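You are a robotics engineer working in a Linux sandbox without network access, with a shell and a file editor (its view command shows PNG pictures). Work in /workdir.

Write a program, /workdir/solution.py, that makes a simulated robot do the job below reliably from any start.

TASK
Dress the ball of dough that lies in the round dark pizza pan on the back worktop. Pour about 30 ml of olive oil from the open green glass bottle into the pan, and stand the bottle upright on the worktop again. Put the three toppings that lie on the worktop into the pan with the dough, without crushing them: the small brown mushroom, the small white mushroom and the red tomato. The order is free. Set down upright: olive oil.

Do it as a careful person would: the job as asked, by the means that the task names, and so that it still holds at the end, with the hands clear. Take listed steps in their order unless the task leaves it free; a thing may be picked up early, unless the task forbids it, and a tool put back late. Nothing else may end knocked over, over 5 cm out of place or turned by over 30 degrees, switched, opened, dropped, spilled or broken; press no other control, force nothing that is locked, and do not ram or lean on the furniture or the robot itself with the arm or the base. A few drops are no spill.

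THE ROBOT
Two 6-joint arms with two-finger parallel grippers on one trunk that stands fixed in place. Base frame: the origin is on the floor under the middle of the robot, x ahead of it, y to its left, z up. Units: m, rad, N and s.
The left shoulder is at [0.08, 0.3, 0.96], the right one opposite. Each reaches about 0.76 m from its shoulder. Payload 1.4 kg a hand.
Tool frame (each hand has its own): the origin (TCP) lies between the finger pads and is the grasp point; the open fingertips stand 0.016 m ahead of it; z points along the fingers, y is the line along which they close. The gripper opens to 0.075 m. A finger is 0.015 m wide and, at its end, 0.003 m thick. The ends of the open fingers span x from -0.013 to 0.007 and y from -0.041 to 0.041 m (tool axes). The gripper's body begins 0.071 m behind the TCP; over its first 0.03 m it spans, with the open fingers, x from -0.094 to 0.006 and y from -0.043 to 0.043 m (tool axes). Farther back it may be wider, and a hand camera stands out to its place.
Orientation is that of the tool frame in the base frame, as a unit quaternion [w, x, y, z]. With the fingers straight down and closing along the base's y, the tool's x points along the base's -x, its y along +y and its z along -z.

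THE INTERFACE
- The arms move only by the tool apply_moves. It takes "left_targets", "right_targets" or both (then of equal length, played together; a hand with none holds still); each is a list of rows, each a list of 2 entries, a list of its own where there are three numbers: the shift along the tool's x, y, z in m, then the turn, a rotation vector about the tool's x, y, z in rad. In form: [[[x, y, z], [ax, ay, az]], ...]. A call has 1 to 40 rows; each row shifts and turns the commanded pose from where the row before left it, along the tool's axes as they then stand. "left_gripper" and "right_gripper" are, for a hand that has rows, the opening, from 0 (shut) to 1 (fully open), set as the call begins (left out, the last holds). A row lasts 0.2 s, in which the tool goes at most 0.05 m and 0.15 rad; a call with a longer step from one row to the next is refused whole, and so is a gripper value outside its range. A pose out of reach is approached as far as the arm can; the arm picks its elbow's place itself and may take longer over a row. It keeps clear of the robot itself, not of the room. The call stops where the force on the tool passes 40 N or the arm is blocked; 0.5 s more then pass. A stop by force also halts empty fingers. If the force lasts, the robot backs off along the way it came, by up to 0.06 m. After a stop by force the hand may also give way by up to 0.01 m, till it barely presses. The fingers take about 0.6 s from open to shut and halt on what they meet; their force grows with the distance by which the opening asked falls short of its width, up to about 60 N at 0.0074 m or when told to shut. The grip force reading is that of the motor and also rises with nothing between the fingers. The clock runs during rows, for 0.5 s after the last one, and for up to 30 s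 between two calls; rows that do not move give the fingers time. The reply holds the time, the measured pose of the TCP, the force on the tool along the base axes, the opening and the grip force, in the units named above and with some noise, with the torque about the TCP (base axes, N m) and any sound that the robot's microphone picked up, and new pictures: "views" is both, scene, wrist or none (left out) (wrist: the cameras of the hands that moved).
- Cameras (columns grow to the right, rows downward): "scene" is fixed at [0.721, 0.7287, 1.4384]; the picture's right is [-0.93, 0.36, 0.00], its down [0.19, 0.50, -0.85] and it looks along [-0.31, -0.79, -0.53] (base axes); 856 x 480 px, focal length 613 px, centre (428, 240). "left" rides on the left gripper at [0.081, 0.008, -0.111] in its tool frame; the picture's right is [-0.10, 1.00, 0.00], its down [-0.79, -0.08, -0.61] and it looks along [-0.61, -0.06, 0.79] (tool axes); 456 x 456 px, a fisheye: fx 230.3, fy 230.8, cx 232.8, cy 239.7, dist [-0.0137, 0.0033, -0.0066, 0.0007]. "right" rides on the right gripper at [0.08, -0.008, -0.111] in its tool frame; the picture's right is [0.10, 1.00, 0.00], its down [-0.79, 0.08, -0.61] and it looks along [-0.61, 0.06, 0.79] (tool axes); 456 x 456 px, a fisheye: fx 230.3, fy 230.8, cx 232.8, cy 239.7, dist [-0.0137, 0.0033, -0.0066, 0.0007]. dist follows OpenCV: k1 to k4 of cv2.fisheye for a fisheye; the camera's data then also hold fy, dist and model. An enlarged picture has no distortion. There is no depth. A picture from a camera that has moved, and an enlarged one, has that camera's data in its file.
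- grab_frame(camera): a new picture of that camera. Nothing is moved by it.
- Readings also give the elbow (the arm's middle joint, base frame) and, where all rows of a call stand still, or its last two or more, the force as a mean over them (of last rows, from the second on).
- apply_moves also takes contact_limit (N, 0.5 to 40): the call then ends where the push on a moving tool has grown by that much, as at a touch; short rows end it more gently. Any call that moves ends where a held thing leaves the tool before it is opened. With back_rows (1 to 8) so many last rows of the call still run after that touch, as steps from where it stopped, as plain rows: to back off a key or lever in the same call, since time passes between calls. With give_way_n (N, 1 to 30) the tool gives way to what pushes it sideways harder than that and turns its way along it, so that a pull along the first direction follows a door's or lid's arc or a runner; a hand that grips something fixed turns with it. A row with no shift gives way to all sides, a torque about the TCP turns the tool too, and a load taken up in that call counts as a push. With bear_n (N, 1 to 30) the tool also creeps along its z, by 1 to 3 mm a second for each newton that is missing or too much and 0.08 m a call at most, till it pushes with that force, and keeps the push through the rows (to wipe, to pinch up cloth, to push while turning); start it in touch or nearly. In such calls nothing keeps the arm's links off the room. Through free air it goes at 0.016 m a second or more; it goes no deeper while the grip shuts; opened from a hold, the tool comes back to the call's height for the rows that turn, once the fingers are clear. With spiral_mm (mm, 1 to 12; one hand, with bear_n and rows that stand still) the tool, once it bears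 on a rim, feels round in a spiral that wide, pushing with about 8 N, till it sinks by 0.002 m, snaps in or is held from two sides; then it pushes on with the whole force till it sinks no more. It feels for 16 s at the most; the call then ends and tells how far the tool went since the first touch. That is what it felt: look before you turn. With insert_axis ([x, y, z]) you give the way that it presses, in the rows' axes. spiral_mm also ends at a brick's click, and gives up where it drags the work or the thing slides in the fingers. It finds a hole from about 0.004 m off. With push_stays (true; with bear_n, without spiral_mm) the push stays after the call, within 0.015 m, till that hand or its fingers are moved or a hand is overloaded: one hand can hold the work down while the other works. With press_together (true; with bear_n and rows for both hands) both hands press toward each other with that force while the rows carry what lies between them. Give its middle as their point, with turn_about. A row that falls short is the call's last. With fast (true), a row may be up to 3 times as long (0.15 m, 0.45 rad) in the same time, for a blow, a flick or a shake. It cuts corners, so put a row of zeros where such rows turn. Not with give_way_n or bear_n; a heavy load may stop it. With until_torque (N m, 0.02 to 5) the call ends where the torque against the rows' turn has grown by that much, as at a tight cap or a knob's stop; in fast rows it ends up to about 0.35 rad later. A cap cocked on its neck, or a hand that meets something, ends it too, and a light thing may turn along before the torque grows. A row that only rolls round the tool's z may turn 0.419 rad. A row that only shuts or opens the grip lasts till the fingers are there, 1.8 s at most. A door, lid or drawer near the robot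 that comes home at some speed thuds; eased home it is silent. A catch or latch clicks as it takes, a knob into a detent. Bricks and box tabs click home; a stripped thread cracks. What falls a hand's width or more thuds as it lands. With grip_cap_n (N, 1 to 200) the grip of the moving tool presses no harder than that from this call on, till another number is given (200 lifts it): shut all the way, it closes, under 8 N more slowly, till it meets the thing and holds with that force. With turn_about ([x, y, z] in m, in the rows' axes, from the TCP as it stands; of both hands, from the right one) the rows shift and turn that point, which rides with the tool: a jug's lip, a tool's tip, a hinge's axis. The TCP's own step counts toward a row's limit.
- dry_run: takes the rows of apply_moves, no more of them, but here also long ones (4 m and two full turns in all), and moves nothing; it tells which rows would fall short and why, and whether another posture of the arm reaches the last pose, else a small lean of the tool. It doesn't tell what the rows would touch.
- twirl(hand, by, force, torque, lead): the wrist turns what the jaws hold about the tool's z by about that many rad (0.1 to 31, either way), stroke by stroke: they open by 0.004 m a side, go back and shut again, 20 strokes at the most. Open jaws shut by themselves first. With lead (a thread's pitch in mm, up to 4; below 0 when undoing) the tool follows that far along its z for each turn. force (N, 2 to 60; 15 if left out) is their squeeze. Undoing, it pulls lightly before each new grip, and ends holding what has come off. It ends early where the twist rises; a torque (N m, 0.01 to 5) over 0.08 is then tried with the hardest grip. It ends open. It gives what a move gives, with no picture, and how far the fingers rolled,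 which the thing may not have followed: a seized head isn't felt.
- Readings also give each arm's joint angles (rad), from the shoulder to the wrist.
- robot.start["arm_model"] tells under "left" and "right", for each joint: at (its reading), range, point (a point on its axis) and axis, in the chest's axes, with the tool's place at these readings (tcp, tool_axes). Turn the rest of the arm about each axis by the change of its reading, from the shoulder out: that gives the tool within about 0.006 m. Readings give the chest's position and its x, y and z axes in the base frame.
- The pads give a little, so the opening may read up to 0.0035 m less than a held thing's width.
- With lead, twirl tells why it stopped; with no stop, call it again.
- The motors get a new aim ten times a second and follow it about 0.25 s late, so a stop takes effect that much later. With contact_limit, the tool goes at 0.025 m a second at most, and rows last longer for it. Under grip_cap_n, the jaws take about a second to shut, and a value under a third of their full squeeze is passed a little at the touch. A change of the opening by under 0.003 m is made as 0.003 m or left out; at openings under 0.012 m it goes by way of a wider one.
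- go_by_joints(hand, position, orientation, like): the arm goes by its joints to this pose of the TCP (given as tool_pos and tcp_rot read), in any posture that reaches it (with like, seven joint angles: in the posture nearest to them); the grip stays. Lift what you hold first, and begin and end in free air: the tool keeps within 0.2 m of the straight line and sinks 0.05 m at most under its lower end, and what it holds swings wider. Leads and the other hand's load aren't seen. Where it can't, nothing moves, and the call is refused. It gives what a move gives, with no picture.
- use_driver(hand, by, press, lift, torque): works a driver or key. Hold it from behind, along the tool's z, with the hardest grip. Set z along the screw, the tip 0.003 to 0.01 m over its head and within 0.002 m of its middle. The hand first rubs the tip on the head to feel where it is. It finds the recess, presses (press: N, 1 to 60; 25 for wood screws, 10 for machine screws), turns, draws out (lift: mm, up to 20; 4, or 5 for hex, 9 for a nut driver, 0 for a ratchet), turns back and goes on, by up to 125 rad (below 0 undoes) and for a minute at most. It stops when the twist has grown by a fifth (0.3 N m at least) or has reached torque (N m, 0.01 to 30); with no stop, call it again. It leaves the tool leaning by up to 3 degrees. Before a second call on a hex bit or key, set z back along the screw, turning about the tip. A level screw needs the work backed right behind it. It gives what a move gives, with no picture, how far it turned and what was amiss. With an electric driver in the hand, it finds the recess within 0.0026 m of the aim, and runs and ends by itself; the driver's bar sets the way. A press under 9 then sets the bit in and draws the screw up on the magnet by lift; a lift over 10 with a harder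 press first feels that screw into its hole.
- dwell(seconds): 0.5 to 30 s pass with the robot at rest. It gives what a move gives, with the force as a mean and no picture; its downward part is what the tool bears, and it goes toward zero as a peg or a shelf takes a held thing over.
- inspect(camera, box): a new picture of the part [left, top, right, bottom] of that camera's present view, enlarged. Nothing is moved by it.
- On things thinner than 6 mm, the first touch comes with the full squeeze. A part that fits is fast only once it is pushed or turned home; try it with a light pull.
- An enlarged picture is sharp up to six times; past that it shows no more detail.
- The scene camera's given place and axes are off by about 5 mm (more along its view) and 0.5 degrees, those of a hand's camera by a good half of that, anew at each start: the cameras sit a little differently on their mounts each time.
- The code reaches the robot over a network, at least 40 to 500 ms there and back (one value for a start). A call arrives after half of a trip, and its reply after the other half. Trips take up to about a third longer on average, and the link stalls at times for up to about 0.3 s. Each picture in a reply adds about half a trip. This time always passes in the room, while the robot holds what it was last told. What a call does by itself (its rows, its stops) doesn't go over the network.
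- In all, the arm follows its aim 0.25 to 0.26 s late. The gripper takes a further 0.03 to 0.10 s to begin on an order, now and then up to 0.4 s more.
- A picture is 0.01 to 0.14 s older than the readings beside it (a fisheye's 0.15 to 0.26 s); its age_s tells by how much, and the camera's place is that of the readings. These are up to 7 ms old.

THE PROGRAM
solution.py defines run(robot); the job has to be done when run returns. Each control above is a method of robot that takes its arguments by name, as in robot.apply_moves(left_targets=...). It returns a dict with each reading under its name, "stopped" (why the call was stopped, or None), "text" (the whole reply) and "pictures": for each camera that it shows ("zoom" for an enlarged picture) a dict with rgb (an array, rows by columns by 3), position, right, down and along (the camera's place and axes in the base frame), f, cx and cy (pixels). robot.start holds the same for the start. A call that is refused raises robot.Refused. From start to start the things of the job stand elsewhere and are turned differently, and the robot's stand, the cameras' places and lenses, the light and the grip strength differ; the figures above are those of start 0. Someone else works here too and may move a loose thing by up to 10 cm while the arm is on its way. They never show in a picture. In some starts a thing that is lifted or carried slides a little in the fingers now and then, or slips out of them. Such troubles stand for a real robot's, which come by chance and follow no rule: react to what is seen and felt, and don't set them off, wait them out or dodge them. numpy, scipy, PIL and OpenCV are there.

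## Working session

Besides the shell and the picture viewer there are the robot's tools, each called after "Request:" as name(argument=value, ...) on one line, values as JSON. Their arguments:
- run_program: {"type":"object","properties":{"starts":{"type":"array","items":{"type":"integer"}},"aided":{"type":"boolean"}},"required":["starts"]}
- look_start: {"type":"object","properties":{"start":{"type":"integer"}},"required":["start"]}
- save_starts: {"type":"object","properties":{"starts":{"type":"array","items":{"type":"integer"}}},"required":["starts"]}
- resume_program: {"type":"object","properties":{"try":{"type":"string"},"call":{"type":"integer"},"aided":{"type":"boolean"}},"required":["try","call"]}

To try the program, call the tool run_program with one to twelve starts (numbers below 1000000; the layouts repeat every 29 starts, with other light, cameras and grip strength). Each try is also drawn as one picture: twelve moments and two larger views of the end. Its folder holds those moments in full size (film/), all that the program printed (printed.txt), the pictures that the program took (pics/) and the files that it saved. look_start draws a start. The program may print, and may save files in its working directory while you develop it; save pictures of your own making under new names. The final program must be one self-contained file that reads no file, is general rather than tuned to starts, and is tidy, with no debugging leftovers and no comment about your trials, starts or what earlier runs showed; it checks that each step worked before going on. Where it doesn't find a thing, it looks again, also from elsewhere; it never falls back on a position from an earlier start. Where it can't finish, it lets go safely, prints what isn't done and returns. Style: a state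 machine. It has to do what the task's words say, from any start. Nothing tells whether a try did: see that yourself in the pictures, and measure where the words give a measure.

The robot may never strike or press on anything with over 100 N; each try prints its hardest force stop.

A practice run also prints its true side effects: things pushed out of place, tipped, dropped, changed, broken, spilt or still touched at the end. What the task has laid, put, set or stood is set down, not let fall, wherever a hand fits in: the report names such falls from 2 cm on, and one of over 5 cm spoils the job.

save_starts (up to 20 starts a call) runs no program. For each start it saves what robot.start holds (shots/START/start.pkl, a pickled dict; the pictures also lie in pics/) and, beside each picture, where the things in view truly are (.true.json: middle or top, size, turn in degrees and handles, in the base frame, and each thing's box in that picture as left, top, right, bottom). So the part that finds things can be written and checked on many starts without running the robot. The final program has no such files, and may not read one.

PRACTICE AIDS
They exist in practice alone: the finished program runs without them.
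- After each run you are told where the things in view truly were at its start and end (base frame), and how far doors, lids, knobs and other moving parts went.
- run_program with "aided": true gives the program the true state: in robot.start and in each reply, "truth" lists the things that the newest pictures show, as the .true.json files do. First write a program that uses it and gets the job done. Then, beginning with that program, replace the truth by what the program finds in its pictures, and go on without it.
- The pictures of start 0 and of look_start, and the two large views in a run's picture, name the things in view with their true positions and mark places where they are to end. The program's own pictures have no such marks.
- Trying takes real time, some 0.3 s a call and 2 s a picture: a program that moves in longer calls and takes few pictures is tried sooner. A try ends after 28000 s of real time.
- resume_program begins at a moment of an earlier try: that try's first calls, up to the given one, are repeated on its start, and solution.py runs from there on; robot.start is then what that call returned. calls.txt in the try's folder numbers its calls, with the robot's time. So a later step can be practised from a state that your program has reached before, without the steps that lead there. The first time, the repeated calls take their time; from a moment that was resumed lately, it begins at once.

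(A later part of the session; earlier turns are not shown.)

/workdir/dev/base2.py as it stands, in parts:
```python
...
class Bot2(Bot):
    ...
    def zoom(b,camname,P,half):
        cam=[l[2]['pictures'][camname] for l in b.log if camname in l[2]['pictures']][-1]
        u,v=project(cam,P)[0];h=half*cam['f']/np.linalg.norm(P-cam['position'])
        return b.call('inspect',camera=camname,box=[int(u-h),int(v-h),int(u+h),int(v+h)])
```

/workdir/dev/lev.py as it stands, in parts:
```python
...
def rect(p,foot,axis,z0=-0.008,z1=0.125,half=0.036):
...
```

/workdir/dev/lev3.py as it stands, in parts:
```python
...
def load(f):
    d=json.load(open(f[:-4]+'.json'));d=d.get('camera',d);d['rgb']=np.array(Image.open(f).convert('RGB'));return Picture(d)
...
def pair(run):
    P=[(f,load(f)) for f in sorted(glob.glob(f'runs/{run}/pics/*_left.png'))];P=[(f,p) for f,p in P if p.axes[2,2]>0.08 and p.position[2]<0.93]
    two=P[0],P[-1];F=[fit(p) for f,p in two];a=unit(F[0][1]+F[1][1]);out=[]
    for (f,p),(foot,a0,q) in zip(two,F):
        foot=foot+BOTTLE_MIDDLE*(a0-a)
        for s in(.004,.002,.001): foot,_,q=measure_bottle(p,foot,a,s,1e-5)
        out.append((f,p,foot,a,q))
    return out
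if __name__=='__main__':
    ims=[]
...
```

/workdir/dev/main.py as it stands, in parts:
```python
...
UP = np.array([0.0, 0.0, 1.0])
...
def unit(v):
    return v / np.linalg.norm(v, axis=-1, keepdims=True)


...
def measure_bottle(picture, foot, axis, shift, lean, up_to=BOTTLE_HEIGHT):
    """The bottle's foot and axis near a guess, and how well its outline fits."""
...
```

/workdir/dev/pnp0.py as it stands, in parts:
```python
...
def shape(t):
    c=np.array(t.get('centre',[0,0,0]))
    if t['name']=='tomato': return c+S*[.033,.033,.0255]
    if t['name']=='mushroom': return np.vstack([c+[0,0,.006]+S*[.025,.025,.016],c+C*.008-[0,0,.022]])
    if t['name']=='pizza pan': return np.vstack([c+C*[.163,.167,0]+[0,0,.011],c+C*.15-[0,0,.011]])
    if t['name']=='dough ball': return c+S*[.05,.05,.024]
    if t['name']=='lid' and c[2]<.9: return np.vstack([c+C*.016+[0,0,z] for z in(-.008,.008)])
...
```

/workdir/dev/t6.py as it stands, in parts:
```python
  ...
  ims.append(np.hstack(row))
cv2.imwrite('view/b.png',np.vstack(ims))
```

Request:
run_program(starts=[203,204,205,206,207,208,209,210,211,212], aided=false)

```text
start 203: the program ran to its end; ended at 367 s after 272 calls; force stops 0; side effects: none; picture: runs/031_start203/film.png
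truly, at the start (base frame, m): olive oil bottle middle [0.586, 0.326, 0.919], turned 132.0 degrees; pizza pan middle [0.67, 0.0, 0.831], turned -90.0 degrees; back counter worktop top [0.748, -0.305, 0.82], turned -90.0 degrees; mushroom middle [0.478, 0.275, 0.842], turned -149.0 degrees; mushroom middle [0.469, -0.258, 0.842], turned 11.0 degrees; tomato middle [0.638, -0.349, 0.846], turned 178.0 degrees; lid middle [0.7, 0.4, 0.828], turned -90.0 degrees; pepper mill middle [0.773, 0.241, 0.871], turned -90.0 degrees; top left back counter drawer middle [0.688, 0.484, 0.709], slid to 0.0 (shut 0.0, open 0.455); pepper mill head middle [0.773, 0.241, 0.943], turned to 0.0 degrees (shut 0.0, open 360.0); dough ball middle [0.67, 0.0, 0.844]; mixer bowl middle [0.68, 0.617, 0.936], turned -90.0 degrees; middle back counter cupboard door middle [0.497, -0.403, 0.47], turned to 0.0 degrees (shut 0.0, open 94.0); stand mixer beater middle [0.68, 0.635, 0.951], turned to 0.0 degrees (shut 0.0, open 180.0)
truly, at the end (base frame, m): olive oil bottle middle [0.587, 0.325, 0.919], turned 132.0 degrees; pizza pan middle [0.67, 0.0, 0.831], turned -90.0 degrees; back counter worktop top [0.748, -0.305, 0.82], turned -90.0 degrees; mushroom middle [0.658, 0.104, 0.843], turned 173.0 degrees; mushroom middle [0.602, -0.071, 0.846], turned 28.0 degrees; tomato middle [0.574, 0.027, 0.85], turned -164.0 degrees
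truly, parts that move: top left back counter drawer slides from 0 (shut) to 455 (open) mm: 0 at the start, 0 to 0 on the way, 0 at the end; pepper mill head turns from 0 (shut) to 360 (open) degrees: 0 at the start, 0 to 0 on the way, 0 at the end; middle back counter cupboard door turns from 0 (shut) to 94 (open) degrees: 0 at the start, 0 to 0 on the way, 0 at the end; stand mixer beater turns from 0 (shut) to 180 (open) degrees: 0 at the start, 0 to 0 on the way, 0 at the end; stand mixer head turns from 0 (shut) to 50 (open) degrees: -0 at the start, -0 to -0 on the way, -0 at the end; stand mixer speed dial turns from 0 (shut) to 120 (open) degrees: 0 at the start, 0 to 0 on the way, 0 at the end; left back counter cupboard door turns from 0 (shut) to 94 (open) degrees: 0 at the start, 0 to 0 on the way, 0 at the end; second left back counter drawer slides from 0 (shut) to 455 (open) mm: 0 at the start, 0 to 0 on the way, 0 at the end
Done, with about 31 ml of oil.

start 204: the program ran to its end; ended at 308 s after 257 calls; force stops 0; side effects: none; picture: runs/031_start204/film.png
truly, at the start (base frame, m): olive oil bottle middle [0.515, 0.298, 0.919], turned -30.0 degrees; pizza pan middle [0.57, 0.0, 0.831], turned -90.0 degrees; back counter worktop top [0.648, -0.305, 0.82], turned -90.0 degrees; mushroom middle [0.377, 0.205, 0.842], turned -88.0 degrees; mushroom middle [0.537, -0.291, 0.842], turned -98.0 degrees; tomato middle [0.668, -0.317, 0.846], turned -20.0 degrees; lid middle [0.6, 0.4, 0.828], turned -90.0 degrees; dough ball middle [0.57, 0.0, 0.844]; pepper mill middle [0.673, 0.241, 0.871], turned -90.0 degrees; pepper mill head middle [0.673, 0.241, 0.943], turned to 0.0 degrees (shut 0.0, open 360.0); top left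 back counter drawer middle [0.588, 0.484, 0.709], slid to 0.0 (shut 0.0, open 0.455); middle back counter cupboard door middle [0.397, -0.403, 0.47], turned to 0.0 degrees (shut 0.0, open 94.0); mixer bowl middle [0.58, 0.617, 0.936], turned -90.0 degrees; stand mixer beater middle [0.58, 0.635, 0.951], turned to 0.0 degrees (shut 0.0, open 180.0)
truly, at the end (base frame, m): olive oil bottle middle [0.516, 0.29, 0.919], turned -32.0 degrees; pizza pan middle [0.57, 0.0, 0.831], turned -90.0 degrees; back counter worktop top [0.648, -0.305, 0.82], turned -90.0 degrees; mushroom middle [0.522, 0.09, 0.846], turned -95.0 degrees; mushroom middle [0.522, -0.092, 0.846], turned -75.0 degrees; tomato middle [0.467, -0.001, 0.85], turned -4.0 degrees; pepper mill head middle [0.673, 0.241, 0.943], turned to 0.0 degrees (shut 0.0, open 360.0); lid middle [0.6, 0.4, 0.828], turned -90.0 degrees
truly, parts that move: pepper mill head turns from 0 (shut) to 360 (open) degrees: 0 at the start, 0 to 0 on the way, 0 at the end; top left back counter drawer slides from 0 (shut) to 455 (open) mm: 0 at the start, 0 to 0 on the way, 0 at the end; middle back counter cupboard door turns from 0 (shut) to 94 (open) degrees: 0 at the start, 0 to 0 on the way, 0 at the end; stand mixer beater turns from 0 (shut) to 180 (open) degrees: 0 at the start, 0 to 0 on the way, 0 at the end; stand mixer speed dial turns from 0 (shut) to 120 (open) degrees: 0 at the start, 0 to 0 on the way, 0 at the end; stand mixer head turns from 0 (shut) to 50 (open) degrees: -0 at the start, -0 to -0 on the way, -0 at the end; left back counter cupboard door turns from 0 (shut) to 94 (open) degrees: 0 at the start, 0 to 0 on the way, 0 at the end; second left back counter drawer slides from 0 (shut) to 455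 (open) mm: 0 at the start, 0 to 0 on the way, 0 at the end
Done, with about 30 ml of oil.

start 205: the program ran to its end; ended at 317 s after 252 calls; force stops 0; side effects: none; picture: runs/031_start205/film.png
truly, at the start (base frame, m): olive oil bottle middle [0.641, 0.248, 0.919], turned -116.0 degrees; pizza pan middle [0.67, 0.0, 0.831], turned -90.0 degrees; back counter worktop top [0.748, -0.305, 0.82], turned -90.0 degrees; mushroom middle [0.504, 0.272, 0.842], turned 157.0 degrees; mushroom middle [0.49, -0.307, 0.842], turned -89.0 degrees; tomato middle [0.61, -0.322, 0.846], turned 177.0 degrees; lid middle [0.7, 0.4, 0.828], turned -90.0 degrees; pepper mill middle [0.773, 0.241, 0.871], turned -90.0 degrees; pepper mill head middle [0.773, 0.241, 0.943], turned to 0.0 degrees (shut 0.0, open 360.0); top left back counter drawer middle [0.688, 0.484, 0.709], slid to 0.0 (shut 0.0, open 0.455); dough ball middle [0.67, 0.0, 0.844]; middle back counter cupboard door middle [0.497, -0.403, 0.47], turned to 0.0 degrees (shut 0.0, open 94.0); mixer bowl middle [0.68, 0.617, 0.936], turned -90.0 degrees; stand mixer beater middle [0.68, 0.635, 0.951], turned to 0.0 degrees (shut 0.0, open 180.0)
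truly, at the end (base frame, m): olive oil bottle middle [0.641, 0.248, 0.919], turned -117.0 degrees; pizza pan middle [0.67, 0.0, 0.831], turned -90.0 degrees; back counter worktop top [0.748, -0.305, 0.82], turned -90.0 degrees; mushroom middle [0.643, 0.095, 0.846], turned 122.0 degrees; mushroom middle [0.604, -0.079, 0.846], turned -65.0 degrees; tomato middle [0.573, 0.024, 0.85], turned -168.0 degrees
truly, parts that move: pepper mill head turns from 0 (shut) to 360 (open) degrees: 0 at the start, 0 to 0 on the way, 0 at the end; top left back counter drawer slides from 0 (shut) to 455 (open) mm: 0 at the start, 0 to 0 on the way, 0 at the end; middle back counter cupboard door turns from 0 (shut) to 94 (open) degrees: 0 at the start, 0 to 0 on the way, 0 at the end; stand mixer beater turns from 0 (shut) to 180 (open) degrees: 0 at the start, 0 to 0 on the way, 0 at the end; stand mixer speed dial turns from 0 (shut) to 120 (open) degrees: 0 at the start, 0 to 0 on the way, 0 at the end; stand mixer head turns from 0 (shut) to 50 (open) degrees: -0 at the start, -0 to -0 on the way, -0 at the end; left back counter cupboard door turns from 0 (shut) to 94 (open) degrees: 0 at the start, 0 to 0 on the way, 0 at the end; second left back counter drawer slides from 0 (shut) to 455 (open) mm: 0 at the start, 0 to 0 on the way, 0 at the end
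Done, with about 29 ml of oil.

start 206: the program ran to its end; ended at 334 s after 239 calls; force stops 0; side effects: none; picture: runs/031_start206/film.png
truly, at the start (base frame, m): olive oil bottle middle [0.568, 0.371, 0.919], turned 144.0 degrees; pizza pan middle [0.62, 0.0, 0.831], turned -90.0 degrees; back counter worktop top [0.698, -0.305, 0.82], turned -90.0 degrees; mushroom middle [0.492, 0.262, 0.842], turned 75.0 degrees; mushroom middle [0.486, -0.262, 0.842], turned -57.0 degrees; tomato middle [0.614, -0.272, 0.846], turned 91.0 degrees; mixer bowl middle [0.63, 0.617, 0.936], turned -90.0 degrees; stand mixer beater middle [0.63, 0.635, 0.951], turned to 0.0 degrees (shut 0.0, open 180.0); lid middle [0.65, 0.4, 0.828], turned -90.0 degrees; top left back counter drawer middle [0.638, 0.484, 0.709], slid to 0.0 (shut 0.0, open 0.455); dough ball middle [0.62, 0.0, 0.844]; middle back counter cupboard door middle [0.447, -0.403, 0.47], turned to 0.0 degrees (shut 0.0, open 94.0); stand mixer middle [0.7, 0.635, 0.932], turned -90.0 degrees; second left back counter drawer middle [0.638, 0.484, 0.581], slid to 0.0 (shut 0.0, open 0.455)
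truly, at the end (base frame, m): olive oil bottle middle [0.569, 0.364, 0.919], turned 144.0 degrees; pizza pan middle [0.62, 0.0, 0.831], turned -90.0 degrees; back counter worktop top [0.698, -0.305, 0.82], turned -90.0 degrees; mushroom middle [0.575, 0.086, 0.846], turned 24.0 degrees; mushroom middle [0.57, -0.089, 0.846], turned -38.0 degrees; tomato middle [0.519, 0.0, 0.85], turned 122.0 degrees
truly, parts that move: stand mixer beater turns from 0 (shut) to 180 (open) degrees: 0 at the start, 0 to 0 on the way, 0 at the end; top left back counter drawer slides from 0 (shut) to 455 (open) mm: 0 at the start, 0 to 0 on the way, 0 at the end; middle back counter cupboard door turns from 0 (shut) to 94 (open) degrees: 0 at the start, 0 to 0 on the way, 0 at the end; second left back counter drawer slides from 0 (shut) to 455 (open) mm: 0 at the start, 0 to 0 on the way, 0 at the end; pepper mill head turns from 0 (shut) to 360 (open) degrees: 0 at the start, 0 to 0 on the way, 0 at the end; stand mixer head turns from 0 (shut) to 50 (open) degrees: -0 at the start, -0 to -0 on the way, -0 at the end; stand mixer speed dial turns from 0 (shut) to 120 (open) degrees: 0 at the start, 0 to 0 on the way, 0 at the end; left back counter cupboard door turns from 0 (shut) to 94 (open) degrees: 0 at the start, 0 to 0 on the way, 0 at the end
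Done, with about 31 ml of oil.

start 207: the program ran to its end; ended at 308 s after 254 calls; force stops 0; side effects: none; picture: runs/031_start207/film.png
truly, at the start (base frame, m): olive oil bottle middle [0.494, 0.416, 0.919], turned 118.0 degrees; pizza pan middle [0.57, 0.05, 0.831], turned -90.0 degrees; back counter worktop top [0.648, -0.255, 0.82], turned -90.0 degrees; mushroom middle [0.423, 0.292, 0.842], turned -155.0 degrees; mushroom middle [0.489, -0.274, 0.842], turned -33.0 degrees; tomato middle [0.598, -0.274, 0.846], turned 73.0 degrees; mixer bowl middle [0.58, 0.667, 0.936], turned -90.0 degrees; stand mixer beater middle [0.58, 0.685, 0.951], turned to 0.0 degrees (shut 0.0, open 180.0); lid middle [0.6, 0.45, 0.828], turned -90.0 degrees; top left back counter drawer middle [0.588, 0.534, 0.709], slid to 0.0 (shut 0.0, open 0.455); dough ball middle [0.57, 0.05, 0.844]; stand mixer middle [0.65, 0.685, 0.932], turned -90.0 degrees; second left back counter drawer middle [0.588, 0.534, 0.581], slid to 0.0 (shut 0.0, open 0.455); middle back counter cupboard door middle [0.397, -0.353, 0.47], turned to 0.0 degrees (shut 0.0, open 94.0); stand mixer head middle [0.661, 0.685, 1.106], turned to -0.0 degrees (shut 0.0, open 50.0); pepper mill middle [0.673, 0.291, 0.871], turned -90.0 degrees
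truly, at the end (base frame, m): olive oil bottle middle [0.491, 0.413, 0.919], turned 119.0 degrees; pizza pan middle [0.57, 0.05, 0.831], turned -90.0 degrees; back counter worktop top [0.648, -0.255, 0.82], turned -90.0 degrees; mushroom middle [0.521, 0.132, 0.846], turned -175.0 degrees; mushroom middle [0.524, -0.042, 0.846], turned -6.0 degrees; tomato middle [0.473, 0.049, 0.85], turned 88.0 degrees; pepper mill head middle [0.673, 0.291, 0.943], turned to 0.0 degrees (shut 0.0, open 360.0)
truly, parts that move: stand mixer beater turns from 0 (shut) to 180 (open) degrees: 0 at the start, 0 to 0 on the way, 0 at the end; top left back counter drawer slides from 0 (shut) to 455 (open) mm: 0 at the start, 0 to 0 on the way, 0 at the end; second left back counter drawer slides from 0 (shut) to 455 (open) mm: 0 at the start, 0 to 0 on the way, 0 at the end; middle back counter cupboard door turns from 0 (shut) to 94 (open) degrees: 0 at the start, 0 to 0 on the way, 0 at the end; stand mixer head turns from 0 (shut) to 50 (open) degrees: -0 at the start, -0 to -0 on the way, -0 at the end; pepper mill head turns from 0 (shut) to 360 (open) degrees: 0 at the start, 0 to 0 on the way, 0 at the end; stand mixer speed dial turns from 0 (shut) to 120 (open) degrees: 0 at the start, 0 to 0 on the way, 0 at the end; left back counter cupboard door turns from 0 (shut) to 94 (open) degrees: 0 at the start, 0 to 0 on the way, 0 at the end
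Done, with about 30 ml of oil.

start 208: the program ran to its end; ended at 310 s after 264 calls; force stops 0; side effects: none; picture: runs/031_start208/film.png
truly, at the start (base frame, m): olive oil bottle middle [0.633, 0.208, 0.919], turned 162.0 degrees; pizza pan middle [0.62, -0.05, 0.831], turned -90.0 degrees; back counter worktop top [0.698, -0.355, 0.82], turned -90.0 degrees; mushroom middle [0.522, 0.222, 0.842], turned -60.0 degrees; mushroom middle [0.46, -0.322, 0.842], turned 64.0 degrees; tomato middle [0.741, -0.292, 0.846], turned 11.0 degrees; lid middle [0.65, 0.35, 0.828], turned -90.0 degrees; top left back counter drawer middle [0.638, 0.434, 0.709], slid to 0.0 (shut 0.0, open 0.455); dough ball middle [0.62, -0.05, 0.844]; pepper mill middle [0.723, 0.191, 0.871], turned -90.0 degrees; pepper mill head middle [0.723, 0.191, 0.943], turned to 0.0 degrees (shut 0.0, open 360.0); mixer bowl middle [0.63, 0.567, 0.936], turned -90.0 degrees; stand mixer beater middle [0.63, 0.585, 0.951], turned to 0.0 degrees (shut 0.0, open 180.0); caper jar middle [0.807, 0.34, 0.886], turned -140.0 degrees; second left back counter drawer middle [0.638, 0.434, 0.581], slid to 0.0 (shut 0.0, open 0.455); lid middle [0.807, 0.34, 0.949], turned -140.0 degrees
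truly, at the end (base frame, m): olive oil bottle middle [0.635, 0.202, 0.919], turned 155.0 degrees; pizza pan middle [0.62, -0.05, 0.831], turned -90.0 degrees; back counter worktop top [0.698, -0.355, 0.82], turned -90.0 degrees; mushroom middle [0.597, 0.045, 0.846], turned -93.0 degrees; mushroom middle [0.549, -0.122, 0.846], turned 88.0 degrees; tomato middle [0.53, -0.027, 0.85], turned 23.0 degrees
truly, parts that move: top left back counter drawer slides from 0 (shut) to 455 (open) mm: 0 at the start, 0 to 0 on the way, 0 at the end; pepper mill head turns from 0 (shut) to 360 (open) degrees: 0 at the start, 0 to 0 on the way, 0 at the end; stand mixer beater turns from 0 (shut) to 180 (open) degrees: 0 at the start, 0 to 0 on the way, 0 at the end; second left back counter drawer slides from 0 (shut) to 455 (open) mm: 0 at the start, 0 to 0 on the way, 0 at the end; middle back counter cupboard door turns from 0 (shut) to 94 (open) degrees: 0 at the start, 0 to 0 on the way, 0 at the end; stand mixer speed dial turns from 0 (shut) to 120 (open) degrees: 0 at the start, 0 to 0 on the way, 0 at the end; stand mixer head turns from 0 (shut) to 50 (open) degrees: -0 at the start, -0 to -0 on the way, -0 at the end; left back counter cupboard door turns from 0 (shut) to 94 (open) degrees: 0 at the start, 0 to 0 on the way, 0 at the end
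Done, with about 28 ml of oil.

start 209: the program ran to its end; ended at 309 s after 250 calls; force stops 0; side effects: none; picture: runs/031_start209/film.png
truly, at the start (base frame, m): olive oil bottle middle [0.54, 0.258, 0.919], turned -109.0 degrees; pizza pan middle [0.62, -0.05, 0.831], turned -90.0 degrees; back counter worktop top [0.698, -0.355, 0.82], turned -90.0 degrees; mushroom middle [0.436, 0.178, 0.842], turned -92.0 degrees; mushroom middle [0.491, -0.285, 0.842], turned -94.0 degrees; tomato middle [0.599, -0.381, 0.846], turned -81.0 degrees; lid middle [0.65, 0.35, 0.828], turned -90.0 degrees; top left back counter drawer middle [0.638, 0.434, 0.709], slid to 0.0 (shut 0.0, open 0.455); dough ball middle [0.62, -0.05, 0.844]; pepper mill middle [0.723, 0.191, 0.871], turned -90.0 degrees; pepper mill head middle [0.723, 0.191, 0.943], turned to 0.0 degrees (shut 0.0, open 360.0); mixer bowl middle [0.63, 0.567, 0.936], turned -90.0 degrees; stand mixer beater middle [0.63, 0.585, 0.951], turned to 0.0 degrees (shut 0.0, open 180.0); second left back counter drawer middle [0.638, 0.434, 0.581], slid to 0.0 (shut 0.0, open 0.455); caper jar middle [0.807, 0.34, 0.886], turned -140.0 degrees; lid middle [0.807, 0.34, 0.949], turned -140.0 degrees
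truly, at the end (base frame, m): olive oil bottle middle [0.542, 0.255, 0.919], turned -108.0 degrees; pizza pan middle [0.62, -0.05, 0.831], turned -90.0 degrees; back counter worktop top [0.698, -0.355, 0.82], turned -90.0 degrees; mushroom middle [0.599, 0.047, 0.846], turned -117.0 degrees; mushroom middle [0.549, -0.124, 0.846], turned -76.0 degrees; tomato middle [0.527, -0.023, 0.85], turned -62.0 degrees
truly, parts that move: top left back counter drawer slides from 0 (shut) to 455 (open) mm: 0 at the start, 0 to 0 on the way, 0 at the end; pepper mill head turns from 0 (shut) to 360 (open) degrees: 0 at the start, 0 to 0 on the way, 0 at the end; stand mixer beater turns from 0 (shut) to 180 (open) degrees: 0 at the start, 0 to 0 on the way, 0 at the end; second left back counter drawer slides from 0 (shut) to 455 (open) mm: 0 at the start, 0 to 0 on the way, 0 at the end; middle back counter cupboard door turns from 0 (shut) to 94 (open) degrees: 0 at the start, 0 to 0 on the way, 0 at the end; stand mixer head turns from 0 (shut) to 50 (open) degrees: -0 at the start, -0 to -0 on the way, -0 at the end; stand mixer speed dial turns from 0 (shut) to 120 (open) degrees: 0 at the start, 0 to 0 on the way, 0 at the end; left back counter cupboard door turns from 0 (shut) to 94 (open) degrees: 0 at the start, 0 to 0 on the way, 0 at the end
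Done, with about 27 ml of oil.

start 210: the program ran to its end; ended at 369 s after 249 calls; force stops 0; side effects: none; picture: runs/031_start210/film.png
truly, at the start (base frame, m): olive oil bottle middle [0.575, 0.337, 0.919], turned 5.0 degrees; pizza pan middle [0.57, 0.0, 0.831], turned -90.0 degrees; back counter worktop top [0.648, -0.305, 0.82], turned -90.0 degrees; mushroom middle [0.462, 0.342, 0.842], turned -117.0 degrees; mushroom middle [0.375, -0.236, 0.842], turned -52.0 degrees; tomato middle [0.53, -0.322, 0.846], turned 57.0 degrees; mixer bowl middle [0.58, 0.617, 0.936], turned -90.0 degrees; stand mixer beater middle [0.58, 0.635, 0.951], turned to 0.0 degrees (shut 0.0, open 180.0); lid middle [0.6, 0.4, 0.828], turned -90.0 degrees; top left back counter drawer middle [0.588, 0.484, 0.709], slid to 0.0 (shut 0.0, open 0.455); dough ball middle [0.57, 0.0, 0.844]; stand mixer middle [0.65, 0.635, 0.932], turned -90.0 degrees; second left back counter drawer middle [0.588, 0.484, 0.581], slid to 0.0 (shut 0.0, open 0.455); stand mixer head middle [0.661, 0.635, 1.106], turned to -0.0 degrees (shut 0.0, open 50.0); middle back counter cupboard door middle [0.397, -0.403, 0.47], turned to 0.0 degrees (shut 0.0, open 94.0)
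truly, at the end (base frame, m): olive oil bottle middle [0.576, 0.336, 0.919], turned 5.0 degrees; pizza pan middle [0.57, 0.0, 0.831], turned -90.0 degrees; back counter worktop top [0.648, -0.305, 0.82], turned -90.0 degrees; mushroom middle [0.523, 0.089, 0.846], turned -148.0 degrees; mushroom middle [0.52, -0.085, 0.846], turned -39.0 degrees; tomato middle [0.471, 0.004, 0.85], turned 96.0 degrees; pepper mill head middle [0.673, 0.241, 0.943], turned to 0.0 degrees (shut 0.0, open 360.0); lid middle [0.6, 0.4, 0.828], turned -90.0 degrees
truly, parts that move: stand mixer beater turns from 0 (shut) to 180 (open) degrees: 0 at the start, 0 to 0 on the way, 0 at the end; top left back counter drawer slides from 0 (shut) to 455 (open) mm: 0 at the start, 0 to 0 on the way, 0 at the end; second left back counter drawer slides from 0 (shut) to 455 (open) mm: 0 at the start, 0 to 0 on the way, 0 at the end; stand mixer head turns from 0 (shut) to 50 (open) degrees: -0 at the start, -0 to -0 on the way, -0 at the end; middle back counter cupboard door turns from 0 (shut) to 94 (open) degrees: 0 at the start, 0 to 0 on the way, 0 at the end; pepper mill head turns from 0 (shut) to 360 (open) degrees: 0 at the start, 0 to 0 on the way, 0 at the end; stand mixer speed dial turns from 0 (shut) to 120 (open) degrees: 0 at the start, 0 to 0 on the way, 0 at the end; left back counter cupboard door turns from 0 (shut) to 94 (open) degrees: 0 at the start, 0 to 0 on the way, 0 at the end
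Done, with about 30 ml of oil.

start 211: the program ran to its end; ended at 361 s after 273 calls; force stops 0; side effects: none; picture: runs/031_start211/film.png
truly, at the start (base frame, m): olive oil bottle middle [0.65, 0.222, 0.919], turned -150.0 degrees; pizza pan middle [0.67, 0.0, 0.831], turned -90.0 degrees; back counter worktop top [0.748, -0.305, 0.82], turned -90.0 degrees; mushroom middle [0.525, 0.286, 0.842], turned -83.0 degrees; mushroom middle [0.487, -0.275, 0.842], turned 132.0 degrees; tomato middle [0.67, -0.277, 0.846], turned -67.0 degrees; lid middle [0.7, 0.4, 0.828], turned -90.0 degrees; pepper mill middle [0.773, 0.241, 0.871], turned -90.0 degrees; pepper mill head middle [0.773, 0.241, 0.943], turned to 0.0 degrees (shut 0.0, open 360.0); top left back counter drawer middle [0.688, 0.484, 0.709], slid to 0.0 (shut 0.0, open 0.455); dough ball middle [0.67, 0.0, 0.844]; mixer bowl middle [0.68, 0.617, 0.936], turned -90.0 degrees; middle back counter cupboard door middle [0.497, -0.403, 0.47], turned to 0.0 degrees (shut 0.0, open 94.0); stand mixer beater middle [0.68, 0.635, 0.951], turned to 0.0 degrees (shut 0.0, open 180.0)
truly, at the end (base frame, m): olive oil bottle middle [0.646, 0.217, 0.919], turned -151.0 degrees; pizza pan middle [0.67, 0.0, 0.831], turned -90.0 degrees; back counter worktop top [0.748, -0.305, 0.82], turned -90.0 degrees; mushroom middle [0.672, 0.097, 0.846], turned -99.0 degrees; mushroom middle [0.585, -0.056, 0.846], turned 155.0 degrees; tomato middle [0.581, 0.047, 0.85], turned -52.0 degrees
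truly, parts that move: pepper mill head turns from 0 (shut) to 360 (open) degrees: 0 at the start, 0 to 0 on the way, 0 at the end; top left back counter drawer slides from 0 (shut) to 455 (open) mm: 0 at the start, 0 to 0 on the way, 0 at the end; middle back counter cupboard door turns from 0 (shut) to 94 (open) degrees: 0 at the start, 0 to 0 on the way, 0 at the end; stand mixer beater turns from 0 (shut) to 180 (open) degrees: 0 at the start, 0 to 0 on the way, 0 at the end; stand mixer speed dial turns from 0 (shut) to 120 (open) degrees: 0 at the start, 0 to 0 on the way, 0 at the end; stand mixer head turns from 0 (shut) to 50 (open) degrees: -0 at the start, -0 to -0 on the way, -0 at the end; second left back counter drawer slides from 0 (shut) to 455 (open) mm: 0 at the start, 0 to 0 on the way, 0 at the end; left back counter cupboard door turns from 0 (shut) to 94 (open) degrees: 0 at the start, 0 to 0 on the way, 0 at the end
place_topping: the pan is not in sight
Done, with about 28 ml of oil.

start 212: the program ran to its end; ended at 390 s after 242 calls; force stops 0; side effects: none; picture: runs/031_start212/film.png
truly, at the start (base frame, m): olive oil bottle middle [0.556, 0.193, 0.919], turned 179.0 degrees; pizza pan middle [0.57, -0.05, 0.831], turned -90.0 degrees; back counter worktop top [0.648, -0.355, 0.82], turned -90.0 degrees; mushroom middle [0.404, 0.243, 0.842], turned 143.0 degrees; mushroom middle [0.433, -0.38, 0.842], turned -172.0 degrees; tomato middle [0.54, -0.345, 0.846], turned 137.0 degrees; lid middle [0.6, 0.35, 0.828], turned -90.0 degrees; top left back counter drawer middle [0.588, 0.434, 0.709], slid to 0.0 (shut 0.0, open 0.455); pepper mill middle [0.673, 0.191, 0.871], turned -90.0 degrees; pepper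 mill head middle [0.673, 0.191, 0.943], turned to 0.0 degrees (shut 0.0, open 360.0); dough ball middle [0.57, -0.05, 0.844]; mixer bowl middle [0.58, 0.567, 0.936], turned -90.0 degrees; stand mixer beater middle [0.58, 0.585, 0.951], turned to 0.0 degrees (shut 0.0, open 180.0); caper jar middle [0.757, 0.34, 0.886], turned -140.0 degrees; lid middle [0.757, 0.34, 0.949], turned -140.0 degrees; second left back counter drawer middle [0.588, 0.434, 0.581], slid to 0.0 (shut 0.0, open 0.455)
truly, at the end (base frame, m): olive oil bottle middle [0.548, 0.191, 0.919], turned 178.0 degrees; pizza pan middle [0.57, -0.05, 0.831], turned -90.0 degrees; back counter worktop top [0.648, -0.355, 0.82], turned -90.0 degrees; mushroom middle [0.548, 0.048, 0.846], turned 106.0 degrees; mushroom middle [0.499, -0.13, 0.846], turned -140.0 degrees; tomato middle [0.475, -0.026, 0.85], turned 154.0 degrees; pepper mill head middle [0.673, 0.191, 0.943], turned to 0.0 degrees (shut 0.0, open 360.0); lid middle [0.6, 0.35, 0.828], turned -90.0 degrees; stand mixer beater middle [0.58, 0.585, 0.951], turned to 0.0 degrees (shut 0.0, open 180.0)
truly, parts that move: top left back counter drawer slides from 0 (shut) to 455 (open) mm: 0 at the start, 0 to 0 on the way, 0 at the end; pepper mill head turns from 0 (shut) to 360 (open) degrees: 0 at the start, 0 to 0 on the way, 0 at the end; stand mixer beater turns from 0 (shut) to 180 (open) degrees: 0 at the start, 0 to 0 on the way, 0 at the end; second left back counter drawer slides from 0 (shut) to 455 (open) mm: 0 at the start, 0 to 0 on the way, 0 at the end; middle back counter cupboard door turns from 0 (shut) to 94 (open) degrees: 0 at the start, 0 to 0 on the way, 0 at the end; stand mixer speed dial turns from 0 (shut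) to 120 (open) degrees: 0 at the start, 0 to 0 on the way, 0 at the end; stand mixer head turns from 0 (shut) to 50 (open) degrees: -0 at the start, -0 to -0 on the way, -0 at the end; left back counter cupboard door turns from 0 (shut) to 94 (open) degrees: 0 at the start, 0 to 0 on the way, 0 at the end
Done, with about 28 ml of oil.
```

```bash
cd /workdir && python dev/lev3.py $(for s in 203 204 205 206 207 208 209 210 211 212; do echo 031_start$s; done) && ls runs/031_start203/film && cat > dev/ends.py <<'EOF'
import sys,glob,cv2,numpy as np
ims=[]
for run in sys.argv[1:]:
    im=cv2.imread(sorted(glob.glob(f'runs/{run}/film/*'))[11]);h,w=im.shape[:2]
    im=cv2.resize(im[int(.12*h):int(.9*h),int(.25*w):int(.75*w)],(400,350));im=(255*(im/255)**.7).astype(np.uint8);cv2.putText(im,run,(4,14),0,.5,(0,255,255));ims.append(im)
while len(ims)%4:ims.append(0*ims[0])
cv2.imwrite('view/b.png',np.vstack([np.hstack(ims[k:k+4]) for k in range(0,len(ims),4)]))
EOF
python dev/ends.py $(cd runs; ls -d 031_*)
```

```text
00_0s.png
01_25s.png
02_42s.png
03_74s.png
04_96s.png
05_121s.png
06_156s.png
07_194s.png
08_243s.png
09_287s.png
10_338s.png
11_367s.png
```

View /workdir/view/a.png

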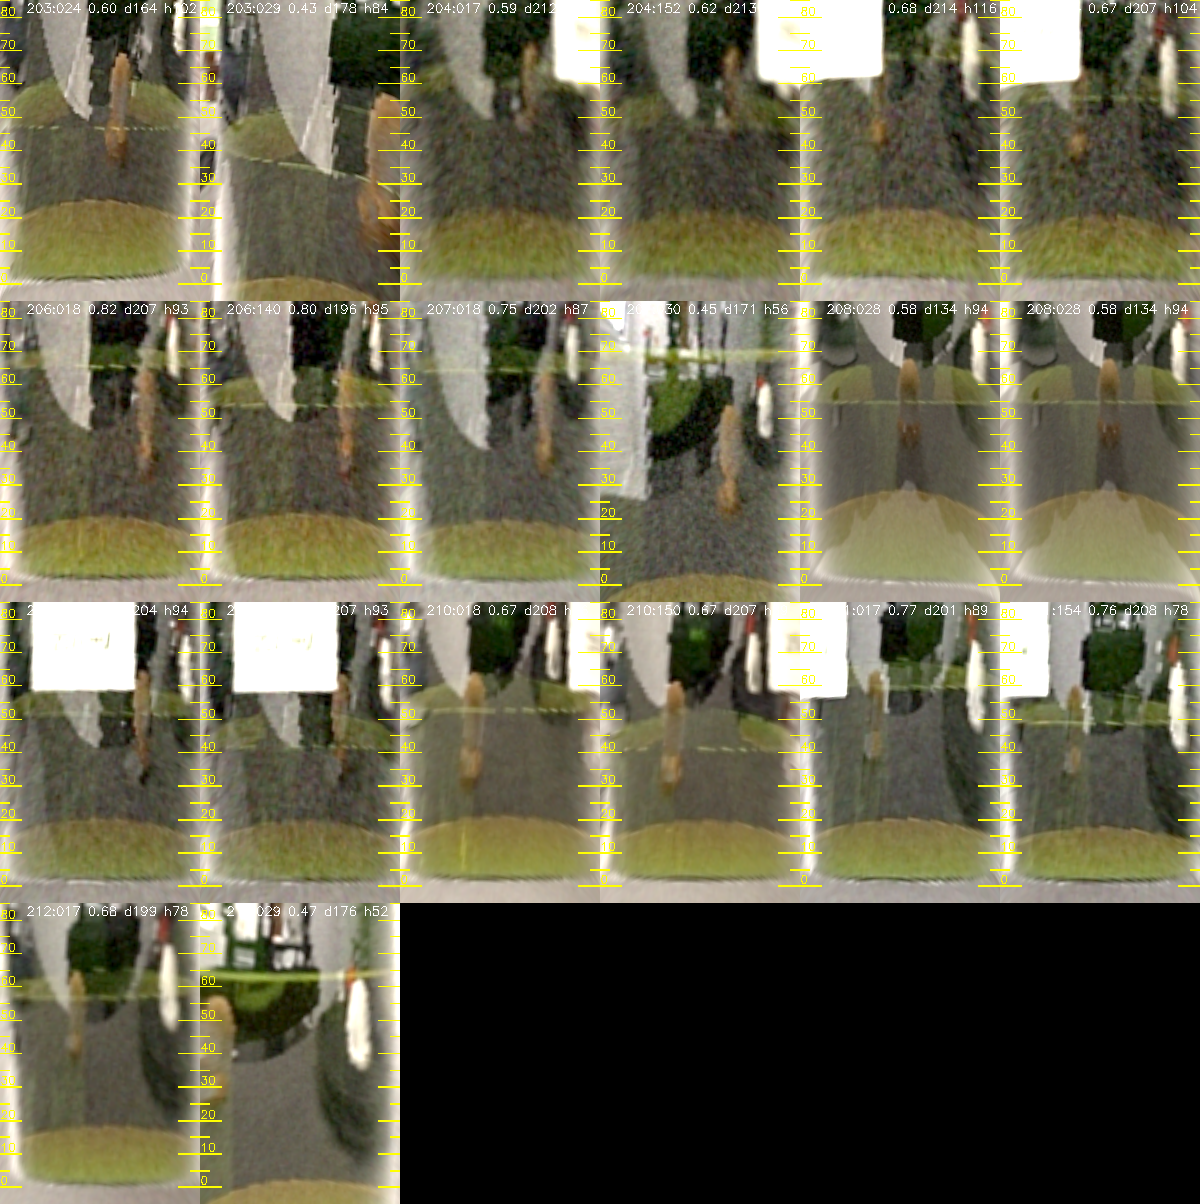

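View /workdir/view/b.png

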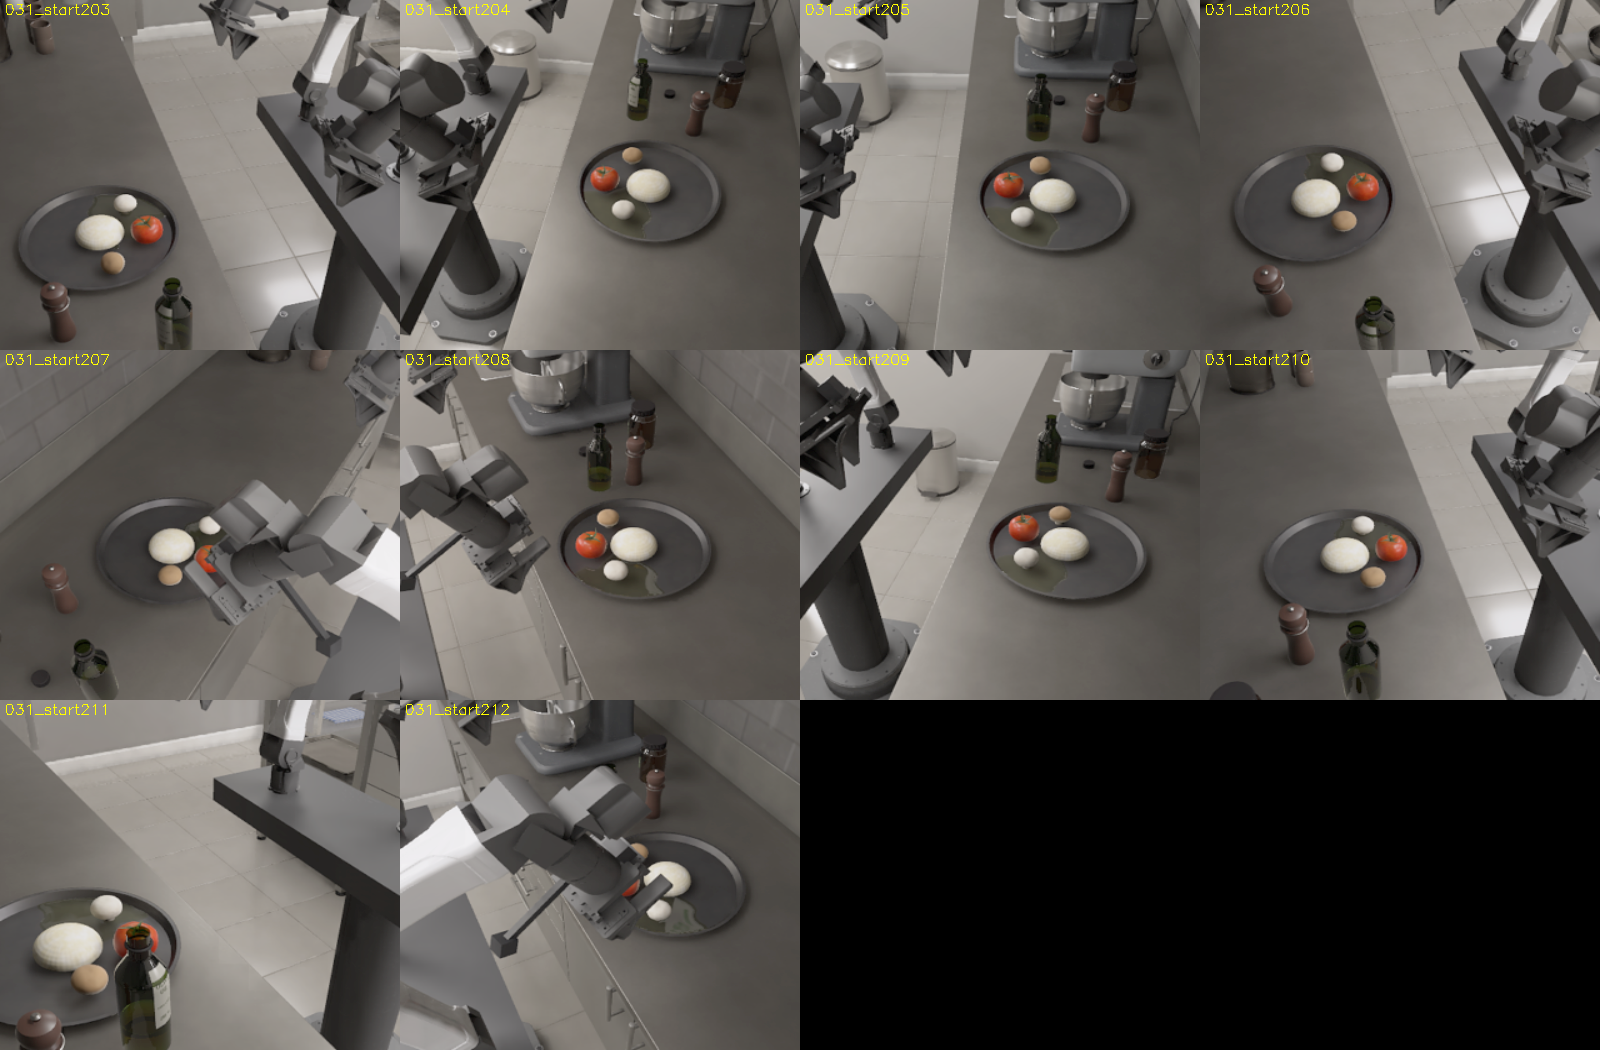

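```bash
cd /workdir && sed -i 's/if p.axes\[2,2\]>0.08 and p.position\[2\]<0.93\]/if p.axes[2,2]>0.05 and p.position[2]<0.99]/' dev/lev3.py && python dev/lev3.py $(for s in 203 204 205 207 208 212; do echo 031_start$s; done)
```

```text
(no output)
```

View /workdir/view/a.png

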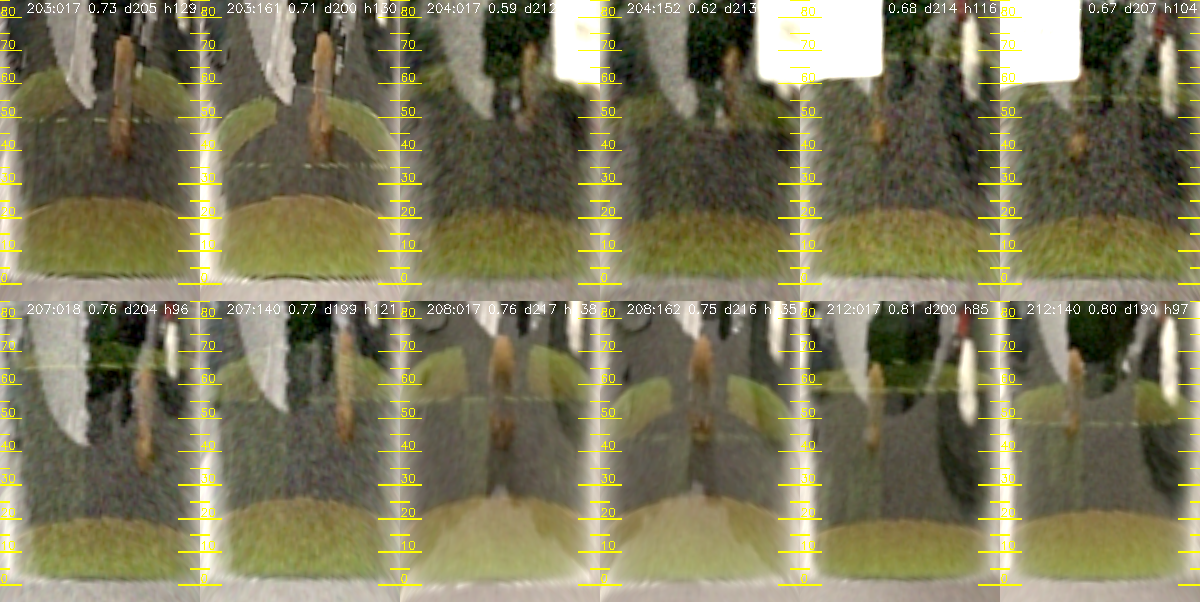

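```bash
cd /workdir && cat > dev/lev4.py <<'EOF'
"""oil level in the hand, right after the lift and before the setting down, with one common fit"""
from lev3 import *
def held(run):
    F=sorted(glob.glob(f'runs/{run}/pics/*.png'));z=[k for k,f in enumerate(F) if 'zoom' in f];r=[k for k,f in enumerate(F) if 'right' in f and k<z[0]]
    pre=[f for f in F[:r[-3]] if 'left' in f][-1];post=[f for f in F[z[-1]:] if 'left' in f]
    post=[f for f in post[:6] if load(f).axes[2,2]>0.05][-2];P=[load(pre),load(post)];best=(0,);p=P[0];way=unit(p.axes[:,2]*[1,1,0])
    for dist in(.115,.13):
        for drop in(.045,.06,.075):
            f,a,q=measure_bottle(p,p.position+dist*way-drop*UP,UP,.008,.05,up_to=.085)
            if q>best[0]:best=q,f,a
    q,f,a=best;f,a=(f-p.position)@p.axes,a@p.axes
    return [(n,p,p.position+p.axes@f,p.axes@a,q) for n,p in zip((pre,post),P)]
if __name__=='__main__':
    ims=[]
    for run in sys.argv[1:]:
        for f,p,foot,a,q in held(run):
            im=rect(p,foot,a,z0=-.005,z1=.075,half=.03);cv2.putText(im,f'{run[9:]}:{f.split("/")[-1][:3]} {q:.2f} t{np.degrees(np.arccos(a[2])):.1f}',(26,12),0,.42,(0,0,255));ims.append(im)
    while len(ims)%8:ims.append(0*ims[0])
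    cv2.imwrite('view/a.png',np.vstack([np.hstack(ims[k:k+8]) for k in range(0,len(ims),8)]))
EOF
python dev/lev4.py $(cd runs; ls -d 031_*) && python - <<'EOF'
import glob,cv2,numpy as np
ims=[]
for s in (203,209,207):
    Z=sorted(glob.glob(f'/workdir/runs/031_start{s}/pics/*zoom.png'));print(s,len(Z))
    ims.append(np.hstack([cv2.resize((255*(cv2.imread(f)/255)**.6).astype(np.uint8),(380,280)) for f in (Z[0],Z[len(Z)//2],Z[-2],Z[-1])]))
cv2.imwrite('/workdir/view/b.png',np.vstack(ims))
EOF
```

```text
203 35
209 29
207 31
```

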